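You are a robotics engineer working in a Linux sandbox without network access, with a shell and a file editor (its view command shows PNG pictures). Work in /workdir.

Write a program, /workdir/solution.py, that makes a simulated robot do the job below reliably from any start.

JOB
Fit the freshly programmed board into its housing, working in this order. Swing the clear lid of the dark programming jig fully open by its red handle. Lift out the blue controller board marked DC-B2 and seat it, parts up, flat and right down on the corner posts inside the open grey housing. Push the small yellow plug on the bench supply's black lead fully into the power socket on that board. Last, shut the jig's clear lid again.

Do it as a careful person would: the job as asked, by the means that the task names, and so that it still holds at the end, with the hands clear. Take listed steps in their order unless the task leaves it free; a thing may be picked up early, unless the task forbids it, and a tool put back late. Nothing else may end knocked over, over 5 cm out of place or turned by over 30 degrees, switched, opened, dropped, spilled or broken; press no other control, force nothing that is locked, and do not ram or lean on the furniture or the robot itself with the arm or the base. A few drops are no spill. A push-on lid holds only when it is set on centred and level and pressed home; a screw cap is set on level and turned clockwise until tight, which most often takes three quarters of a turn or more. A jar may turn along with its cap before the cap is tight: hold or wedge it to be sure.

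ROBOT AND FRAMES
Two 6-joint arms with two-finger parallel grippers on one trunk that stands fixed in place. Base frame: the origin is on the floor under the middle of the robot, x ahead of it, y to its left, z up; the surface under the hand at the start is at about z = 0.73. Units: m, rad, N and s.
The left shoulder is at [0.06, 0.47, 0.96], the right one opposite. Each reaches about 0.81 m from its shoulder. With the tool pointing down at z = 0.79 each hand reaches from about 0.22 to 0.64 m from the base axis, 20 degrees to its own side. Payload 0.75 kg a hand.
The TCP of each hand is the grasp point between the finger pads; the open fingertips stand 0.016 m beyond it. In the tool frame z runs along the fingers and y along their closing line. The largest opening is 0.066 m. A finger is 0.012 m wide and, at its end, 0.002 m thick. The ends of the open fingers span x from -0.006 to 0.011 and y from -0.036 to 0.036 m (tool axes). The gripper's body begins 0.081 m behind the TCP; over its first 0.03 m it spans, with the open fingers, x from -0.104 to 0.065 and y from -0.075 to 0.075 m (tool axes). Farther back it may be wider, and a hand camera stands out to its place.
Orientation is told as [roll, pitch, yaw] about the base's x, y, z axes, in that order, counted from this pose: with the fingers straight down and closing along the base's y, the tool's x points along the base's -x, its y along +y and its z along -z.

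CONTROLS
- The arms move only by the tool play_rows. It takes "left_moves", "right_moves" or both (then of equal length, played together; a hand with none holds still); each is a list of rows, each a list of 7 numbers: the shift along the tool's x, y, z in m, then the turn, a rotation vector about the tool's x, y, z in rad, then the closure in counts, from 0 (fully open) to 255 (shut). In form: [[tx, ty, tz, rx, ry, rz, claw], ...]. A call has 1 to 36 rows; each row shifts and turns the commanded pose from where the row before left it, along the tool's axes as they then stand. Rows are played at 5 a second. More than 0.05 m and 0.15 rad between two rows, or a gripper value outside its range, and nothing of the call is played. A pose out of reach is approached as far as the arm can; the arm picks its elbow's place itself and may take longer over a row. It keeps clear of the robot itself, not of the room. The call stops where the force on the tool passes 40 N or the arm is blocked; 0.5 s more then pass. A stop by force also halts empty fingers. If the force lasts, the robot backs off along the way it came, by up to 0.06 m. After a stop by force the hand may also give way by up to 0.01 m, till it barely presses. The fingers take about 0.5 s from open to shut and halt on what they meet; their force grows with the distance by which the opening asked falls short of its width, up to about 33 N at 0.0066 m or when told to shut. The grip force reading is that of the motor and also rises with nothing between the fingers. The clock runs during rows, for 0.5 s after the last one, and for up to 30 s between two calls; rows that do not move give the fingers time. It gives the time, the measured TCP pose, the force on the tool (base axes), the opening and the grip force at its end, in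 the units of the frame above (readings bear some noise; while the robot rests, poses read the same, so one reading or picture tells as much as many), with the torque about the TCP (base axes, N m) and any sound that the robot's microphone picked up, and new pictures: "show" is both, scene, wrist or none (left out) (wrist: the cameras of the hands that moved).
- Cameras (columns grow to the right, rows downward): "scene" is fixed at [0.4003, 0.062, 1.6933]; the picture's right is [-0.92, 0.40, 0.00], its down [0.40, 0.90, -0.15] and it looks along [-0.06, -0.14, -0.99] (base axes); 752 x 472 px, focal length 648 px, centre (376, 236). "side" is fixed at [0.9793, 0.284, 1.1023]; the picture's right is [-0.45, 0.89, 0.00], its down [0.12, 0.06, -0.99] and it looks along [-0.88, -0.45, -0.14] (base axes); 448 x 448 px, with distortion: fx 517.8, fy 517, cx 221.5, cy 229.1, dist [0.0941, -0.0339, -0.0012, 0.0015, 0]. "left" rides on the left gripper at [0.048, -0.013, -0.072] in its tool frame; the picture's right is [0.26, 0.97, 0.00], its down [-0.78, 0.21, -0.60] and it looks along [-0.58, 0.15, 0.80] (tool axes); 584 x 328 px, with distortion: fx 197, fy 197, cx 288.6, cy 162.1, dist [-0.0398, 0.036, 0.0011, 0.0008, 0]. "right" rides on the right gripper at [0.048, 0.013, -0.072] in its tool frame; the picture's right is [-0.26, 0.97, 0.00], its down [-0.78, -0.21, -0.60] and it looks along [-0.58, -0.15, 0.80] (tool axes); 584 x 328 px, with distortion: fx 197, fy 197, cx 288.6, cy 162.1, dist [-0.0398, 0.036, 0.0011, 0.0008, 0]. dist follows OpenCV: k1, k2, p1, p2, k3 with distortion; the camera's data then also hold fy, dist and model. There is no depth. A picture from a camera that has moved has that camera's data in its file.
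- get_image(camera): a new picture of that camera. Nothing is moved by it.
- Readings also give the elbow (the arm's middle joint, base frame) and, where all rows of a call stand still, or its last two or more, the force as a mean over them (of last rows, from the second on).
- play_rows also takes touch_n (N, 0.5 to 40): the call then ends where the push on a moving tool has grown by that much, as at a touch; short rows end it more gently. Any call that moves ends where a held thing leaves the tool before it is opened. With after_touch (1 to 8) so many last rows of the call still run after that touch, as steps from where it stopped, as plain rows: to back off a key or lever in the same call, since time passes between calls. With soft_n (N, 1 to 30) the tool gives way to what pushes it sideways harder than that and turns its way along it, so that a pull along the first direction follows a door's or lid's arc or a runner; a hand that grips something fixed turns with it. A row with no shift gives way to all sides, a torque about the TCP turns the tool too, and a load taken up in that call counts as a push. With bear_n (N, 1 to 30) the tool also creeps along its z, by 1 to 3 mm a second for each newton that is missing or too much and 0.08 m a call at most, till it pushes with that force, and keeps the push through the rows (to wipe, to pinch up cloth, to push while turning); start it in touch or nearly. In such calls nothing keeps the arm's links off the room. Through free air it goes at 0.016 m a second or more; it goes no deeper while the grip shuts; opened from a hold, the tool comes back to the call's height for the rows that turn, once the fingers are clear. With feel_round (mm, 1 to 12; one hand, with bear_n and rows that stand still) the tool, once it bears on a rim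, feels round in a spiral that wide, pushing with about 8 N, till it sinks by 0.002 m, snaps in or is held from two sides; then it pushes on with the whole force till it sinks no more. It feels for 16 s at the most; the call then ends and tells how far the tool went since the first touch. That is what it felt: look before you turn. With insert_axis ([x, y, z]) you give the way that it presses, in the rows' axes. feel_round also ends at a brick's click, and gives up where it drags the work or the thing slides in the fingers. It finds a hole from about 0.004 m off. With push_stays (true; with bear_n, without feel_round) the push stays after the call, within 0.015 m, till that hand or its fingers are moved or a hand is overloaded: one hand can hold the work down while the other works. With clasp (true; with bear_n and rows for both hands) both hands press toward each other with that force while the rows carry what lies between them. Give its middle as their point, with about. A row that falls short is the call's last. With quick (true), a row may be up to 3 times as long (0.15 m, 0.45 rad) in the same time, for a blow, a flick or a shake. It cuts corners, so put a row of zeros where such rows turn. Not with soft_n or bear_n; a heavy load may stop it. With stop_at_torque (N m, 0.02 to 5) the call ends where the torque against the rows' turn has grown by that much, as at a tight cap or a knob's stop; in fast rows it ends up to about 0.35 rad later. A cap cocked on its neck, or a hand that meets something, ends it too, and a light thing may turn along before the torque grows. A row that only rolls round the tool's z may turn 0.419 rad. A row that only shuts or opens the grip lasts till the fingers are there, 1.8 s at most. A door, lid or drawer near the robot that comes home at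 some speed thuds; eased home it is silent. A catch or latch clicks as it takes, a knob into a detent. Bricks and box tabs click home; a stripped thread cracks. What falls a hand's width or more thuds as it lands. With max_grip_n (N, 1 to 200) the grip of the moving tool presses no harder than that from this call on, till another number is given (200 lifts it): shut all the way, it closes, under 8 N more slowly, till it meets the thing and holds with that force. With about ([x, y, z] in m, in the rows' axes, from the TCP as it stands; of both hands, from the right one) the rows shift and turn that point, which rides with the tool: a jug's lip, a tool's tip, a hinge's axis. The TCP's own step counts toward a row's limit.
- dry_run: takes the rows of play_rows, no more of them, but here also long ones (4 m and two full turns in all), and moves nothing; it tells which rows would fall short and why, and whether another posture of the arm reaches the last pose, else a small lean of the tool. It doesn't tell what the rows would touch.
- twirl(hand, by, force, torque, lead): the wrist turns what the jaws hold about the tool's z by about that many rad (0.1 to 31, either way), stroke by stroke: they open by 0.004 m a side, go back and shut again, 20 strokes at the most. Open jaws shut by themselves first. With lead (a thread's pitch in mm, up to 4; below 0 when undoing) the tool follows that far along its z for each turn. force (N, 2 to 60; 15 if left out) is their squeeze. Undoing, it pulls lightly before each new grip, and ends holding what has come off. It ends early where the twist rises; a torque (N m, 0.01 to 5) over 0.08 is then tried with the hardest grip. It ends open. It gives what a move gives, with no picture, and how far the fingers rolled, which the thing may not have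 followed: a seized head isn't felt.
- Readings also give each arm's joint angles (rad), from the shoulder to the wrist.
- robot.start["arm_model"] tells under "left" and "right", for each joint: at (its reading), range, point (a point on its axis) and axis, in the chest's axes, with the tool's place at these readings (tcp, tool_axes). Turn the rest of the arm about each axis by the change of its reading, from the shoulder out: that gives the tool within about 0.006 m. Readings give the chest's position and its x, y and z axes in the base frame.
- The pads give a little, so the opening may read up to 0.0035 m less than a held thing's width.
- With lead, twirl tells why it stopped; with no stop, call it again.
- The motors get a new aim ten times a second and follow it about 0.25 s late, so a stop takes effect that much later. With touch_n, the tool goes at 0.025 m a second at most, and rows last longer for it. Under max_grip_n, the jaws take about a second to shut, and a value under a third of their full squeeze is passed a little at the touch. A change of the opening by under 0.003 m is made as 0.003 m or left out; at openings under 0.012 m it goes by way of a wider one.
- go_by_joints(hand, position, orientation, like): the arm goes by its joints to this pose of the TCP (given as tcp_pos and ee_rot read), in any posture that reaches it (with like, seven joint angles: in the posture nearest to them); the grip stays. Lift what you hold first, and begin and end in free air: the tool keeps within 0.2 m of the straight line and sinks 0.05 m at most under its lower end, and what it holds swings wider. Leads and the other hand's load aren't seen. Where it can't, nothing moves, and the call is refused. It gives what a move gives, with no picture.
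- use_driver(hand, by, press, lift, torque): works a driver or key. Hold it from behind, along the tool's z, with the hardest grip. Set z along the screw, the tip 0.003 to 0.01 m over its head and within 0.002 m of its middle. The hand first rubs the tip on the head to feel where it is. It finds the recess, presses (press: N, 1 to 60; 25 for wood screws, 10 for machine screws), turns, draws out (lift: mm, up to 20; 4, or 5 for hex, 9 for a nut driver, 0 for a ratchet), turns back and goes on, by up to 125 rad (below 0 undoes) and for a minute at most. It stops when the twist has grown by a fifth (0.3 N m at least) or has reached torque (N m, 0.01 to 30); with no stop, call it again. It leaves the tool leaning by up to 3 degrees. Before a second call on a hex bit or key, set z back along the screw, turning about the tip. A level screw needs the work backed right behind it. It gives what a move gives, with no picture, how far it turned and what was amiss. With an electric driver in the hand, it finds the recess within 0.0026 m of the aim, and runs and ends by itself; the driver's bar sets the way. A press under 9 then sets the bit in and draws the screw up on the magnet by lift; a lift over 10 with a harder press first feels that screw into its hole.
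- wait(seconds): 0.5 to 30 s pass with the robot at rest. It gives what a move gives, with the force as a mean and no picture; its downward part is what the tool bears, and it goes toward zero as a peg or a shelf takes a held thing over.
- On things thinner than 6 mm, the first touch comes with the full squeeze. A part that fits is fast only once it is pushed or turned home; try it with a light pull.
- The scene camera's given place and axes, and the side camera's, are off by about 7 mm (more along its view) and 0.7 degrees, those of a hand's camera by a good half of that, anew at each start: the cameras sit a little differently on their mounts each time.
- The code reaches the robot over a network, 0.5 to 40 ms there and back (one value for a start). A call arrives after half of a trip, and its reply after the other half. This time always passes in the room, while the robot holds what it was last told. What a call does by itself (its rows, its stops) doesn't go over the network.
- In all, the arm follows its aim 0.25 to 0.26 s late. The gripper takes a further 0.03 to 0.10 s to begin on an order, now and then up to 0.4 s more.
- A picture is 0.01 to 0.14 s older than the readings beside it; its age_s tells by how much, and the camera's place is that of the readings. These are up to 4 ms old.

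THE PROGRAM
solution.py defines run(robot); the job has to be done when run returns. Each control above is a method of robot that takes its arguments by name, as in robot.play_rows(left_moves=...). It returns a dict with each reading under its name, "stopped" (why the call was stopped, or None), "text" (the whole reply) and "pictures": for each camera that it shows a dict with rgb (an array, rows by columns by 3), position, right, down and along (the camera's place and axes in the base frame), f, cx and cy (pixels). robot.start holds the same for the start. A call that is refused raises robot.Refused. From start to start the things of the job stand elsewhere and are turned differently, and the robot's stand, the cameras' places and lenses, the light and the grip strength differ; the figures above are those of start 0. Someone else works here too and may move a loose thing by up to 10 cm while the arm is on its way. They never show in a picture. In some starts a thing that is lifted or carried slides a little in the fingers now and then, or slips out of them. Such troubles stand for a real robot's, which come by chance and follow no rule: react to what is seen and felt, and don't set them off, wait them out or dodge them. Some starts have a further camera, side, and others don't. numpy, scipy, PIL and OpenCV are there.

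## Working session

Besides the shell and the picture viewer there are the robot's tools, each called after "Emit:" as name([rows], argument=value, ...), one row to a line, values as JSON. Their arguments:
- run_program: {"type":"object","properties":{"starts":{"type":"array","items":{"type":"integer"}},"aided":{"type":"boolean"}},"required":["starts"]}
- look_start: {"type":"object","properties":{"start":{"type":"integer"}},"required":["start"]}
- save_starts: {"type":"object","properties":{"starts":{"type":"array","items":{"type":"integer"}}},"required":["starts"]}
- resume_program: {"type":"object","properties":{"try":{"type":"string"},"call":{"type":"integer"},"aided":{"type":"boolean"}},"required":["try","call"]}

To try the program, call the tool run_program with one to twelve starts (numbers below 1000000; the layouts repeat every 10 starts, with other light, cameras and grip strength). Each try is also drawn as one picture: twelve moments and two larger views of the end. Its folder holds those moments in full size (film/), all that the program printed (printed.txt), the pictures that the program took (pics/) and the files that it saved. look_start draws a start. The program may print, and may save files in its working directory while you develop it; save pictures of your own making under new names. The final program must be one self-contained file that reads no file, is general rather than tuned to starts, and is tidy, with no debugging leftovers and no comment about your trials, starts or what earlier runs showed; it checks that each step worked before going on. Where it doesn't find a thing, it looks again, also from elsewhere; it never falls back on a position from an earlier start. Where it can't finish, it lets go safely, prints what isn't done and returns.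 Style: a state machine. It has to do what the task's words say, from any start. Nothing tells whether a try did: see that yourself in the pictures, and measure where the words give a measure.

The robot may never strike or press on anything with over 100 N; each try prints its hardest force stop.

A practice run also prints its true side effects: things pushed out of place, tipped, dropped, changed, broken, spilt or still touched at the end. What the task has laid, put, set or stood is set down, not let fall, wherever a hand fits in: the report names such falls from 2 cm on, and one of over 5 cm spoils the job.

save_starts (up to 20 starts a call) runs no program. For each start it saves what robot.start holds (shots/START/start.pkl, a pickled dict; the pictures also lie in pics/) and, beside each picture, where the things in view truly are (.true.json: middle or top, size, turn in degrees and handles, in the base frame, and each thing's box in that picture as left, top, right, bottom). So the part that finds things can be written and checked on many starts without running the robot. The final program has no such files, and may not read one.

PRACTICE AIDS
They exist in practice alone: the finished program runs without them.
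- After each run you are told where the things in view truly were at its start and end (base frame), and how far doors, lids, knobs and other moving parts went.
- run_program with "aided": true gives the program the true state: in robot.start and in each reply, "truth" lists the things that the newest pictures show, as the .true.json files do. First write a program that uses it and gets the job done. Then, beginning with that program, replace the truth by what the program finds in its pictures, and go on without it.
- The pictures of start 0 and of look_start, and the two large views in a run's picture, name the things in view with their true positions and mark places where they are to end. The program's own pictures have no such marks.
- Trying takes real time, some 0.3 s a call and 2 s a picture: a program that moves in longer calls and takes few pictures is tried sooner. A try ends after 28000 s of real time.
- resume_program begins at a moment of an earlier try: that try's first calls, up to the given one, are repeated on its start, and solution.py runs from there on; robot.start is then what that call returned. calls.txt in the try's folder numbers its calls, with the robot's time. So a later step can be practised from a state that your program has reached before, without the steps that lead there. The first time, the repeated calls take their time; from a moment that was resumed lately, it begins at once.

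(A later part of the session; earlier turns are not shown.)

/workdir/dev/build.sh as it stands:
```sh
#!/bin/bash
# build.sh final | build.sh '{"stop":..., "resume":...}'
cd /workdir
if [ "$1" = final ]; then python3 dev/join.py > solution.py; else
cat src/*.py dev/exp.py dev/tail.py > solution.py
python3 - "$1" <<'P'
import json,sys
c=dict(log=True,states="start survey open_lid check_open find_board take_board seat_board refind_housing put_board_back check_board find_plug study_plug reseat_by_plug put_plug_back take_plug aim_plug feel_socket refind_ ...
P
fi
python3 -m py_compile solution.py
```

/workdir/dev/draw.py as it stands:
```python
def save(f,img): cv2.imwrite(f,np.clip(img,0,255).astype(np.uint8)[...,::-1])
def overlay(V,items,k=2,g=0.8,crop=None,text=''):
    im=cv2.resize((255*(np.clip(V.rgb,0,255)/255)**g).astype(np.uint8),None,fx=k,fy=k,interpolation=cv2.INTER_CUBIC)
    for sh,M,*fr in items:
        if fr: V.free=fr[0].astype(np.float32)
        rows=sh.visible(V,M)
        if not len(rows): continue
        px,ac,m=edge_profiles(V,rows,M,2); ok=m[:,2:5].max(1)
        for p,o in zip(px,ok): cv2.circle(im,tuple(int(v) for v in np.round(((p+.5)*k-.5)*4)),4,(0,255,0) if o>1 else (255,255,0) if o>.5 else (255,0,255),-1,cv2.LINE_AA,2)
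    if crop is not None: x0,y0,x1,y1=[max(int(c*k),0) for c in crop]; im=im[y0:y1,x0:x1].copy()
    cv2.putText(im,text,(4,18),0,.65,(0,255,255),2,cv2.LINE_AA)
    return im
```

View /workdir/view/a.png

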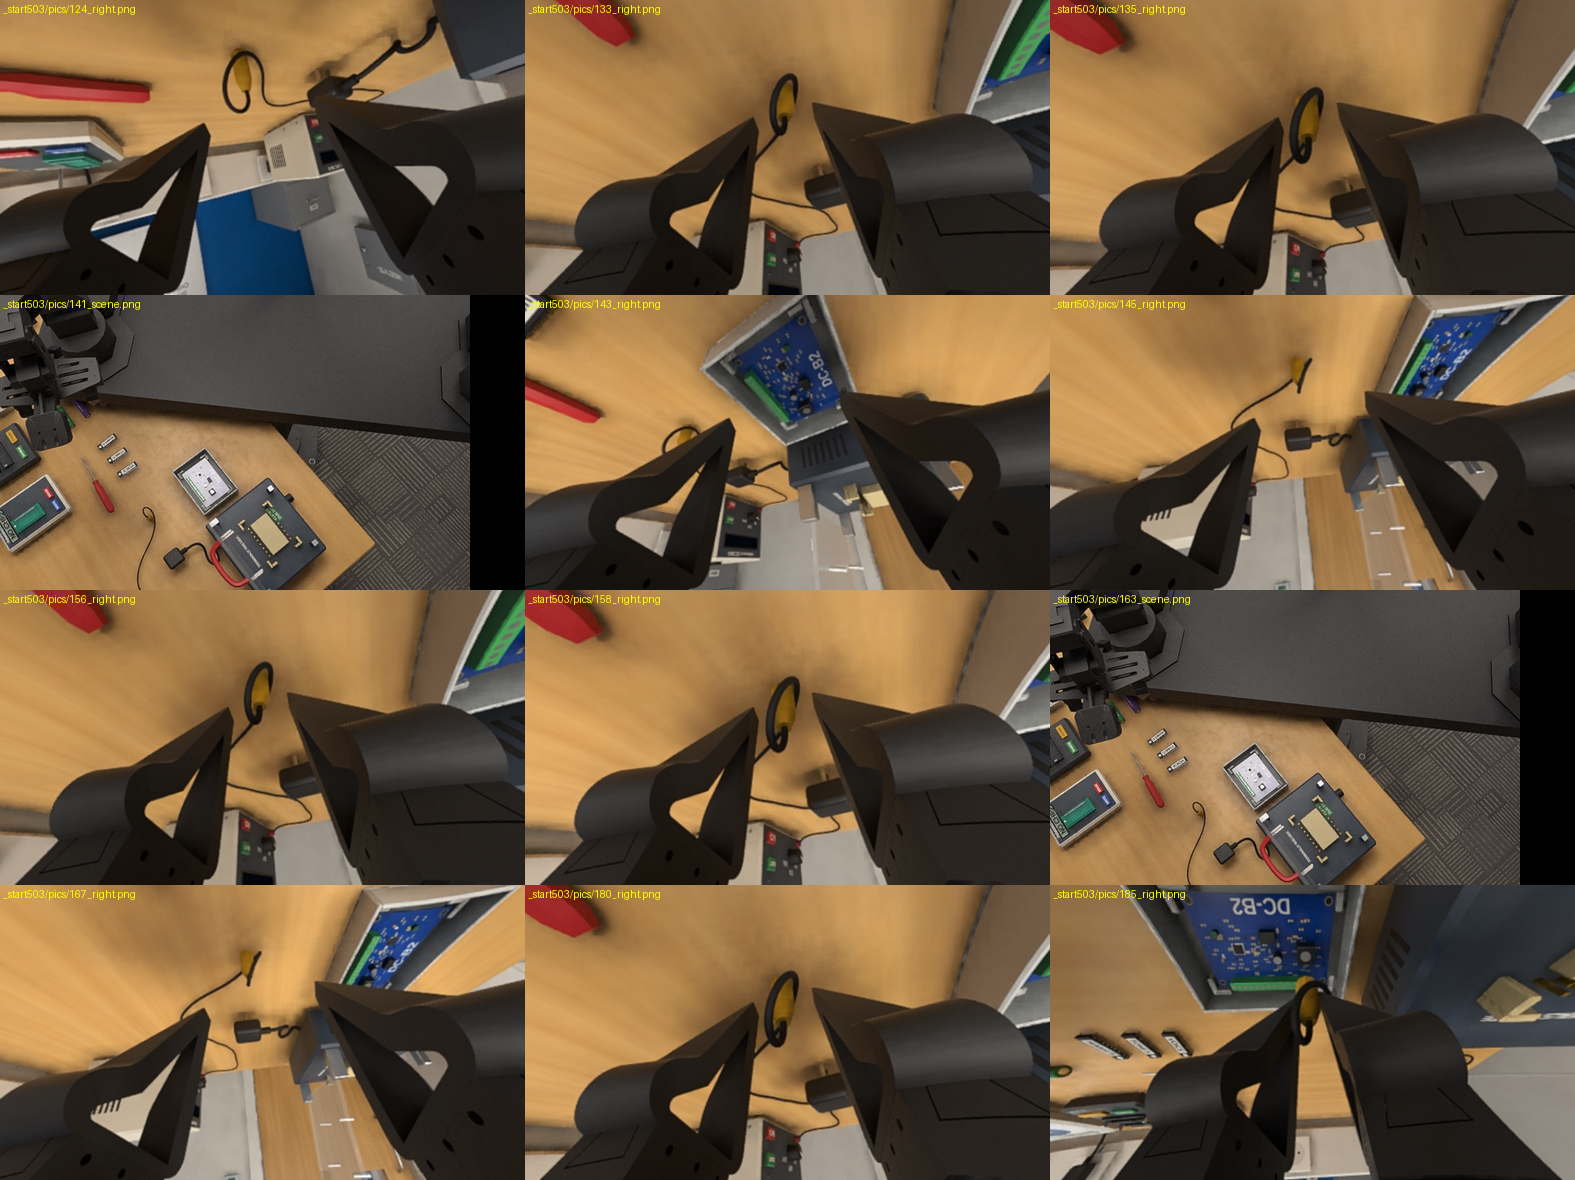

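View /workdir/view/b.png

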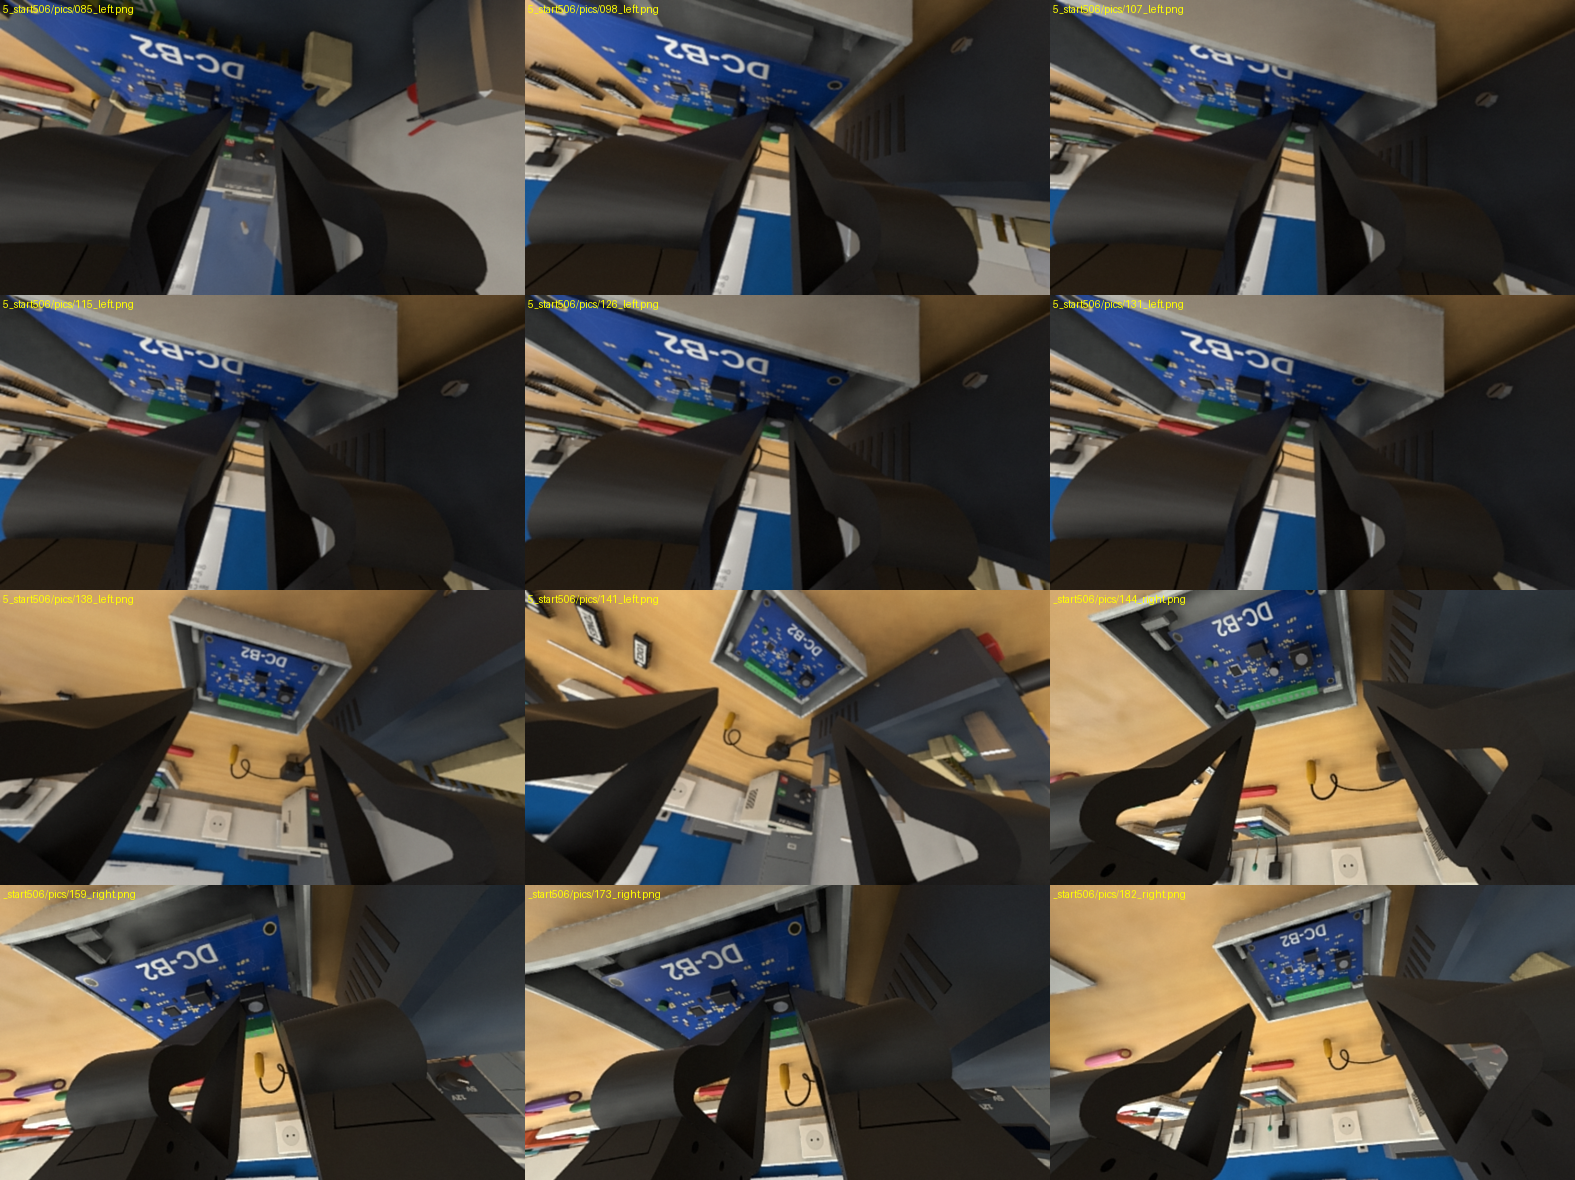

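```bash
cd /workdir
cat dev/s.sh; cat dev/p.sh; cat dev/tail.py | head -150; dev/build.sh '{}' && cat dev/cfg.json
```

```text
#!/bin/bash
# s.sh prefix : summary of all runs with that number
for d in /workdir/runs/$1_*; do echo "## $(basename $d)"; grep '^SEQ' $d/dbg.txt | sed 's/SEQ start@0 survey@0 //; s/_lid/L/g; s/_board/B/g; s/_plug/P/g; s/check/ck/g'; grep '^END\|Error' $d/dbg.txt | sed 's/  */ /g'; grep '^  !' $d/dbg.txt | sed "s/  ! //; s/play_rows //; s/None \[('heard', //; s/)\]//; s/stopped in row [0-9]* //; s/; the commanded.*//; s/the force on the tool passed its limit at //; s/(the readings.*//" | tr '\n' ';' | cut -c1-400; echo; done
#!/bin/bash
for d in /workdir/runs/$1_*; do echo "## $(basename $d)"; grep '^SEQ' $d/dbg.txt | sed 's/SEQ start@0 survey@0 //; s/_lid/L/g; s/_board/B/g; s/_plug/P/g; s/check/ck/g' | cut -c1-330; grep '  ! ' $d/dbg.txt | sed "s/  ! //; s/play_rows //; s/None \[('heard', //; s/)\]//; s/stopped in row [0-9]* //; s/; the commanded.*//; s/the force on the tool passed its limit at //; s/(the readings.*//; s/  */ /g" | tr '\n' ';' | cut -c1-330; echo; grep '^END\|Error' $d/dbg.txt | sed 's/  */ /g'; done

# ================= dev harness
import pickle, os, time, traceback, json
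np.set_printoptions(precision=1,suppress=True,linewidth=200)
exec(open('/workdir/dev/draw.py').read())
def tilt_of(T): return np.arccos(np.clip(T[2, 2], -1, 1))
_F=open('dbg.txt','w'); _S=dict(n=0,truth={},pics=0,t0=time.time())
def dbg(*a): print(*a,file=_F,flush=True)
class _Rob:
    def __init__(s,r): s.r=r; s.start=r.start; s.Refused=r.Refused; s.log=[]; s.up(r.start)
    def up(s,r):
        for t in r.get('truth') or []:
            if 'centre' in t: _S['truth'][t['name']]=t
    def __getattr__(s,k):
        def f(**kw):
            r=getattr(s.r,k)(**kw); _S['n']+=1; s.up(r); s.log.append((_S['n'],k,kw,r))
            ex=[(x,r[x]) for x in r if not x.startswith(('left','right','chest','stopped','text','clock','truth','pictures','stops so','taken'))]
            if r.get('stopped') or ex: dbg('  !',_S['n'],k,r.get('stopped'),ex)
            if k=='get_image' and r.get('truth'): dbg('   T',_tr(r['truth']))
            return r
        return f
def _tr(T):
    o=[]
    for t in T:
        n={'programming jig lid':'lid','controller board':'brd','controller housing':'hou','supply lead plug':'plg','programming jig':'jig'}.get(t['name'])
        if n=='lid': o.append(f"lid {t['now']}")
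        elif n and 'centre' in t: o.append(f"{n} {','.join(str(int(round(1e3*c))) for c in t['centre'])} y{t['yaw']:.0f} t{t['tilt']}")
    return ' | '.join(sorted(o))
def _jig(T): return f"{T[:3,3]*1e3} y{yaw_of(T)/DEG:.1f} t{tilt_of(T)/DEG:.1f}"
_follow=Hand.follow
def _f(s,poses,force=None,**k):
    free=force is None; r=_follow(s,poses,force,**k); d=poses[-1][:3,3]-s.place; a=np.linalg.norm(turn_vector(poses[-1][:3,:3]@s.pose[:3,:3].T))
    dbg(_S['n'],s.name[0],'at',s.place*1e3,'miss',d*1e3,f'{a/DEG:.1f}','' if free else f'F{np.array(force,float)} read {np.array(s.reply[s.name+"_wrist_force"])}',f'w{s.opening*1e3:.1f}','' if free else f's{np.linalg.norm(s.read[:3,3]-.2*s.read[:3,2]-s.chain.shoulder):.3f}'); return r
Hand.follow=_f
_grip=Hand.grip
def _g(s,*a,**k): r=_grip(s,*a,**k); dbg(_S['n'],s.name[0],'grip',a,f'w{s.opening*1e3:.1f}',s.reply[s.name+'_grip_force']); return r
Hand.grip=_g
_agree=Hand.agree
def _a(s,*a,**k): r=_agree(s,*a,**k); dbg('   agree',s.name[0],_jig(r),'twist',turn_vector(s.twist)/DEG,'shift',s.shift*1e3); return r
Hand.agree=_a
_VI=View.__init__; _views=[]
def _vi(s,p): _VI(s,p); s.n=_S['n']; s.fits={}; _views.append(s)
View.__init__=_vi
_track=track
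def track(views,shape,*a,**k):
    T,m=_track(views,shape,*a,**k)
    for v in views:
        if m>=v.fits.get(id(shape),(0,0,-1))[2] or len(views)>1: v.fits[id(shape)]=(shape,inverse(v.pose)@T,m,v.free.copy()>0)
    return T,m
def _flush():
    os.makedirs('ov',exist_ok=True)
    for v in _views:
        try: save(f'ov/{v.n:03d}.jpg',overlay(v,[(f[0],f[1],f[3]) for f in v.fits.values()],1.5,text=f'{v.n} '+' '.join(f'{f[2]:.2f}' for f in v.fits.values())))
        except Exception as e: dbg('ov',e)
    dbg('scores',*[f'{v.n}:'+'/'.join(f'{f[2]:.2f}' for f in v.fits.values()) for v in _views if v.fits]); _views.clear()
def run(robot):
    rob=_Rob(robot); cfg=json.load(open('/workdir/dev/cfg.json')); state=cfg.get('state') or 'start'
    if cfg.get('resume'):
        job,state,_S['n']=pickle.load(open(cfg['resume'],'rb')); old=job; rob.start=dict(old['start'],**robot.start); job=Job(rob)
        for h,d in zip(job.hands,old['hands']): h.__dict__.update(d)
        job.__dict__.update({k:(job.hands[v[1]] if isinstance(v,tuple) and v[:1]==('hand',) else v) for k,v in old['job'].items()}); state=cfg.get('state') or state
    else: job=Job(rob)
    _e=job.easiest
    def _ez(c,t):
        t0=time.time(); r=_e(c,t); dbg('   choice',r and [getattr(x,'name',x) for x in r],r and f'{t(*r):.2f}',f'{time.time()-t0:.1f}s'); return r
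    job.easiest=_ez
    def wrap_(name):
        f=getattr(job,name)
        def g():
            keep={k:(('hand',job.hands.index(v)) if isinstance(v,Hand) else v) for k,v in job.__dict__.items() if k not in('robot','hands','shapes','overview') and not callable(v) and not isinstance(v,View)}
            pickle.dump((dict(start={k:v for k,v in rob.start.items() if k!='pictures'},job=keep,hands=[{k:v for k,v in h.__dict__.items() if k not in('robot','chain','other')} for h in job.hands]),name,_S['n']),open(f'st_{_S["n"]}_{name}.pkl','wb'))
            dbg('==',name,_S['n'],f'lid {job.lid:.0f}'); _S.setdefault('seq',[]).append(f"{name}@{_S['n']}")
            if name==cfg.get('stop'): raise KeyboardInterrupt
            if name in cfg.get('perturb',{}) and name not in _S.setdefault('pert',[]):
                _S['pert'].append(name); rg=_S.setdefault('rg',np.random.default_rng(int(1e4*abs(sum(robot.start['left_tcp_pos'])))))
                a=rg.uniform(0,6.3); d=rg.uniform(*cfg.get('size',[.02,.1]))*np.array([np.cos(a),np.sin(a),0]); y=rg.uniform(-1,1)*cfg.get('yaw',15)*DEG
                for w in cfg['perturb'][name]:
                    T=getattr(job,w); setattr(job,w,pose(turn(UP*y)@T[:3,:3],T[:3,3]+d))
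                if name=='study_plug': job.overview=(job.overview[0],job.overview[1]+d)
                dbg('  ! PERTURB',name,d*1e3,f'{y/DEG:.0f}')
            return f()
        setattr(job,name,g)
    if cfg.get('dropboard'):
        for k,opt in enumerate(cfg['dropboard']):
            try: os.mkdir(f"/tmp/slot_{cfg['key']}_{k}"); break
            except FileExistsError: pass
        f0=Hand.follow; cnt=[0]
        def fd(s,poses,force=None,**kw):
            if s.holds and job.held is not None and job.done==1 and cnt[0]>=0:
                cnt[0]+=1
                if cnt[0]-1==opt[0]:
                    cnt[0]=-1; p=between(s.pose,poses[-1],0.004,0.02); n=max(1,int(len(p)*opt[1]))
                    f0(s,s.line([p[n-1]],0.02)); dbg('  ! DROP',opt,'board',_jig(inverse(job.jig)@s.pose@job.held)); s.grip(0.018); s.grip(0)
                    return f0(s,s.line([poses[-1]],0.02),force,**kw)
            return f0(s,poses,force,**kw)
        Hand.follow=fd
    for name in cfg['states']:
        if hasattr(job,name): wrap_(name)
    try: job.run(state)
    except KeyboardInterrupt: pass
    except Exception: dbg(traceback.format_exc()); print(traceback.format_exc()[-500:])
    try:
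        rob.get_image(camera='scene'); T=_S['truth']; b,p,h=(T[k] for k in('controller board','supply lead plug','controller housing'))
        B=level(np.array(b['centre']),(b['yaw']+180)*DEG); H=level(np.array(h['centre']),h['yaw']*DEG)
        dbg('END board',carry(inverse(H),b['centre'])*1e3,'t',b['tilt'],'plug',(carry(inverse(B),p['centre'])-[.03,-.002,0])*1e3,'t',p['tilt'],'done',job.done,f"{time.time()-_S['t0']:.0f}s")
    except Exception as e: dbg('END ?',e)
    dbg('SEQ',*_S.get('seq',[])); _flush()
    if cfg.get('log'): pickle.dump(dict(start=robot.start,log=rob.log),open('log.pkl','wb'))
{"log": true, "states": ["start", "survey", "open_lid", "check_open", "find_board", "take_board", "seat_board", "refind_housing", "put_board_back", "check_board", "find_plug", "study_plug", "reseat_by_plug", "put_plug_back", "take_plug", "aim_plug", "feel_socket", "refind_socket", "push_plug", "check_plug", "shut_lid", "check_shut", "finish", "give_up", "exp", "exp2"]}
```

```bash
cd /workdir && cat src/40_arm.py
```

```text
# ---------------------------------------------------------------- the arms

class Chain:
    """The kinematics of one arm."""

    def __init__(self, start, name):
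        model = start["arm_model"][name]
        chest = pose(square(np.array(start["chest axes"]).T), start["chest position"])
        self.used = [0, 1, 3, 4, 5, 6]
        self.zero = np.array(model["at"])[self.used]
        self.limits = np.array(model["range"])[self.used]
        self.points = carry(chest, np.array(model["point"])[self.used])
        self.axes = unit(np.array(model["axis"])[self.used]) @ chest[:3, :3].T
        self.tip = chest @ pose(square(np.array(model["tool_axes"]).T), model["tcp"])
        self.shoulder = self.points[1]

    def forward(self, q):
        """The tool's pose and its Jacobian."""
        T, points, axes = np.eye(4), [], []
        for point, axis, R in zip(self.points, self.axes, turn(self.axes * (q - self.zero)[:, None])):
            points.append(carry(T, point))
            axes.append(T[:3, :3] @ axis)
            T = T @ pose(R, point - R @ point)
        T = T @ self.tip
        return T, np.vstack([np.cross(axes, T[:3, 3] - np.array(points)).T, np.array(axes).T])

    def solve(self, T, q):
        """Joint angles near q for a pose, and by how much they miss it."""
        scale = np.array([1, 1, 1, 0.2, 0.2, 0.2])
        for _ in range(60):
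            now, J = self.forward(q)
            miss = scale * np.r_[T[:3, 3] - now[:3, 3], turn_vector(T[:3, :3] @ now[:3, :3].T)]
            if np.linalg.norm(miss) < 3e-5:
                break
            J = J * scale[:, None]
            step = np.linalg.solve(J.T @ J + 2e-5 * np.eye(6), J.T @ miss)
            q = q + step * min(1, 0.3 / max(abs(step).max(), 1e-9))
            q[:3] = np.clip(q[:3], *self.limits[:3].T)
        return q, np.linalg.norm(miss)

    def posture(self, T):
        """The same for the one posture in which the wrist is bent as in the arm's model."""
        q, miss = self.solve(T, self.zero)
        if wrap(q[4]) < 0:
            q = np.r_[q[:3], q[3] + np.pi, -q[4], q[5] + np.pi]
        return wrap(q), miss

    def strain(self, poses, reach=0.56):
        """0 for poses that the arm holds at ease; it grows near the ends of its reach and ranges."""
        worst = 0.0
        for T in poses:
            q, miss = self.posture(T)
            stretch = np.linalg.norm(T[:3, 3] - 0.2 * T[:3, 2] - self.shoulder)
            room = np.minimum(q - self.limits[:, 0], self.limits[:, 1] - q).min()
            worst = max(worst, 1000 * miss + max(0, (stretch - reach) / 0.02) ** 2
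                        + max(0, (0.25 - room) / 0.1) ** 2 + max(0, (0.5 - q[4]) / 0.15) ** 2)
        return worst


class Hand:
    """One arm with its gripper and camera.

    Poses are true ones: what the camera has shown of the readings' error is allowed for. The
    joints are soft and stick, so each is led by its friction band and by the load it is to bear.
    """

    # Small rolls make the robot solve for its joints anew, which it skips for a pose that is nearly met.
    NUDGES = (0.03, -0.03, 0.03, -0.03, 0.014, -0.014, 0.014, 0)
    STIFFNESS = np.array([50.0, 130.0, 230.0, 10.4, 37.0, 10.4])
    WIDEST = 0.066

    def __init__(self, robot, name):
        self.robot, self.name, self.reply, self.other = robot, name, robot.start, None
        self.chain = Chain(robot.start, name)
        self.command, self.claw = self.read, 0
        self.friction = np.array([[0, -9, 2, 0, -3, 0], [2, 20, 4.5, 0.5, 1, 0.5]], float).T * 1e-3
        self.doubt = np.array([np.diag([0.005, 0.0005 + 0.1 * band]) ** 2 for band in self.friction[:, 1]])
        self.twist, self.shift, self.heard = np.eye(3), np.zeros(3), ""
        self.mount, self.mount_match = None, 0.0

    @property
    def read(self):
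        R = Rotation.from_euler("xyz", self.reply[self.name + "_ee_rot"]).as_matrix()
        return pose(R @ np.diag([-1.0, 1.0, -1.0]), self.reply[self.name + "_tcp_pos"])

    @property
    def pose(self):
        return pose(self.twist @ self.read[:3, :3], self.read[:3, 3] + self.shift)

    @property
    def place(self):
        return self.pose[:3, 3]

    @property
    def heading(self):
        return np.arctan2(-self.pose[0, 1], self.pose[1, 1]) / DEG

    @property
    def joints(self):
        return self.chain.solve(self.read, np.array(self.reply[self.name + "_joint angles"])[self.chain.used])[0]

    @property
    def opening(self):
        return self.reply[self.name + "_width"]

    @property
    def holds(self):
        return self.claw == 255 and self.opening > 0.004

    def as_read(self, T):
        return pose(self.twist.T @ T[:3, :3], T[:3, 3] - self.shift)

    def near(self, T, within):
        miss = inverse(self.pose) @ T
        return np.linalg.norm(miss[:3, 3]) < within and np.linalg.norm(turn_vector(miss[:3, :3])) < 12 * within

    def call(self, control, **arguments):
        """After a stop, the commanded poses of both hands are the measured ones."""
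        reply = control(**arguments)
        self.heard += str(reply.get("heard", ""))
        for hand in (self, self.other):
            hand.reply = reply
            if reply["stopped"]:
                hand.command = hand.read

    def play(self, commands):
        """Sends these commanded poses as rows. Returns False if the call was stopped."""
        path = [self.command]
        for T in commands:
            path += between(path[-1], T, 0.048, 0.145)
        for first in range(1, len(path), 36):
            steps = [inverse(A) @ B for A, B in zip(path[first - 1:], path[first:first + 36])]
            rows = [[*map(float, D[:3, 3]), *map(float, turn_vector(D[:3, :3])), self.claw] for D in steps]
            self.call(self.robot.play_rows, **{self.name + "_moves": rows})
            if self.reply["stopped"]:
                return False
            if "out of reach" in self.reply["text"]:
                self.command_where_it_stands()
                return False
            self.command = path[first + len(rows) - 1]
        return True

    def command_where_it_stands(self):
        """Makes the commanded pose a known one again after a row has fallen short."""
        self.command = self.read
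        with suppress(self.robot.Refused):
            self.call(self.robot.go_by_joints, hand=self.name, position=self.reply[self.name + "_tcp_pos"],
                      orientation=self.reply[self.name + "_ee_rot"], like=self.reply[self.name + "_joint angles"])

    def follow(self, poses, force=None, fine=False):
        """Goes through the poses: in free air, or against something with a force."""
        q = first = self.joints
        rest, way = q.copy(), np.zeros(6)
        aim = self.chain.solve(self.command, q)[0]
        sag, band = self.friction.T
        aims = []
        for T in poses:
            q = self.chain.solve(self.as_read(T), q)[0]
            load = 0 if force is None else self.chain.forward(q)[1][:3].T @ force / self.STIFFNESS
            moves = (abs(q - rest) > 0.0004) | (force is not None)
            way = np.where(moves, np.clip((q - rest + load) / 0.0004, -1, 1), way)
            if not aims:
                aims.append(np.where(moves, rest + sag + load + 0.8 * way * band, aim))
            aim = np.where(moves, q + sag + load + way * band, aim)
            rest = np.where(moves, q, rest)
            aims.append(aim)
        aims += [aim + [0, 0, 0, 0, 0, roll] for roll in (self.NUDGES if fine else [0])]
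        done = self.play([self.chain.forward(c)[0] for c in aims + [aim]])
        if done and force is None:
            self.learn(aim - self.joints, way, abs(self.joints - first).max(), 0.0012 if fine else 0.005)
        return done

    def learn(self, lags, ways, travel, noise):
        """A Kalman step on each joint's sag and friction band, from how far it stayed behind its aim."""
        for friction, doubt, lag, way in zip(self.friction, self.doubt, lags, ways):
            doubt[0, 0] += (0.0005 + 0.01 * travel) ** 2
            if way:
                h = np.array([1, way])
                gain = doubt @ h / (h @ doubt @ h + (noise + 0.005 * travel) ** 2)
                friction += gain * np.clip(lag - h @ friction, -0.015, 0.015)
                doubt -= np.outer(gain, h @ doubt)
        self.friction = np.clip(self.friction, [-0.04, 0], [0.04, 0.03])

    def line(self, places, step):
        """Poses from here through these places to a last pose.

        The tool turns as if the joints turned evenly, so the wrist never has to straighten.
        """
        corners = np.array([self.place, *places[:-1], places[-1][:3, 3]])
        first, last = self.joints, self.chain.posture(self.as_read(places[-1]))[0]
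        along = np.r_[0, np.cumsum(np.linalg.norm(np.diff(corners, axis=0), axis=1) + 1e-9)]
        count = int(max(along[-1] / step, abs(last - first).max() / 0.12)) + 1
        return [pose(self.twist @ self.chain.forward(first + share * (last - first))[0][:3, :3],
                     [np.interp(share * along[-1], along, axis) for axis in corners.T])
                for share in np.arange(1, count + 1) / count]

    def move(self, T, step=0.02, **options):
        return self.follow(self.line([T], step), **options)

    def settle(self, T, within, tries=4):
        """Moves until the hand is that near to the pose. Returns False if it stays well off."""
        for _ in range(tries):
            if not self.near(T, within):
                self.move(T, 0.015, fine=True)
        return self.near(T, within + 0.004)

    def press(self, T, force):
        return self.follow([T] * 2, -force * UP)

    def relax(self):
        """Takes the load off the joints where the hand stands."""
        self.play([self.chain.forward(self.joints + self.friction[:, 0])[0]] * 2)

    def grip(self, opening):
        claw = int(round(255 * (1 - opening / self.WIDEST)))
        if claw != self.claw:
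            self.claw = claw
            self.play([self.command] * 5)

    def calibrate(self, picture):
        """Finds the camera's place on the hand from where it sees the fingertips."""
        view = View(picture)
        given = inverse(self.read) @ view.pose
        view.pose = np.eye(4)
        for reach in (20, 30, 12):
            M, match = track([view], finger_shape(self.opening), inverse(given), [0.005] * 3 + [0.004] * 3,
                             (reach, 14, 10, 6, 4, 3, 2))
            if self.mount is None or match > self.mount_match:
                self.mount, self.mount_match = inverse(M), match

    def view(self):
        picture = self.robot.get_image(camera=self.name)["pictures"][self.name]
        if self.mount_match < 0.8 and self.opening > 0.06:
            self.calibrate(picture)
        view = View(picture)
        view.pose = self.pose @ self.mount
        for hull in finger_hulls(self.opening):
            view.cover(carry(self.pose, hull))
        return view

    def agree(self, view, seen, known):
        """Corrects the hand's pose, and with it the view's, by a thing whose pose is known.

        What is too much for an error of the hand is the thing's own move: returns its pose.
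        """
        R = square(known[:3, :3] @ seen[:3, :3].T)
        if abs(yaw_of(R @ self.twist)) > 8 * DEG:
            R = turn(-UP * yaw_of(R)) @ R
        place = self.place + R @ (seen[:3, 3] - self.place)
        error = known[:3, 3] - place
        if np.linalg.norm((self.shift + error)[:2]) > 0.03:
            error[:2] = 0
        self.twist, self.shift = R @ self.twist, self.shift + error
        view.pose = self.pose @ self.mount
        return pose(R @ seen[:3, :3], place + error)
```

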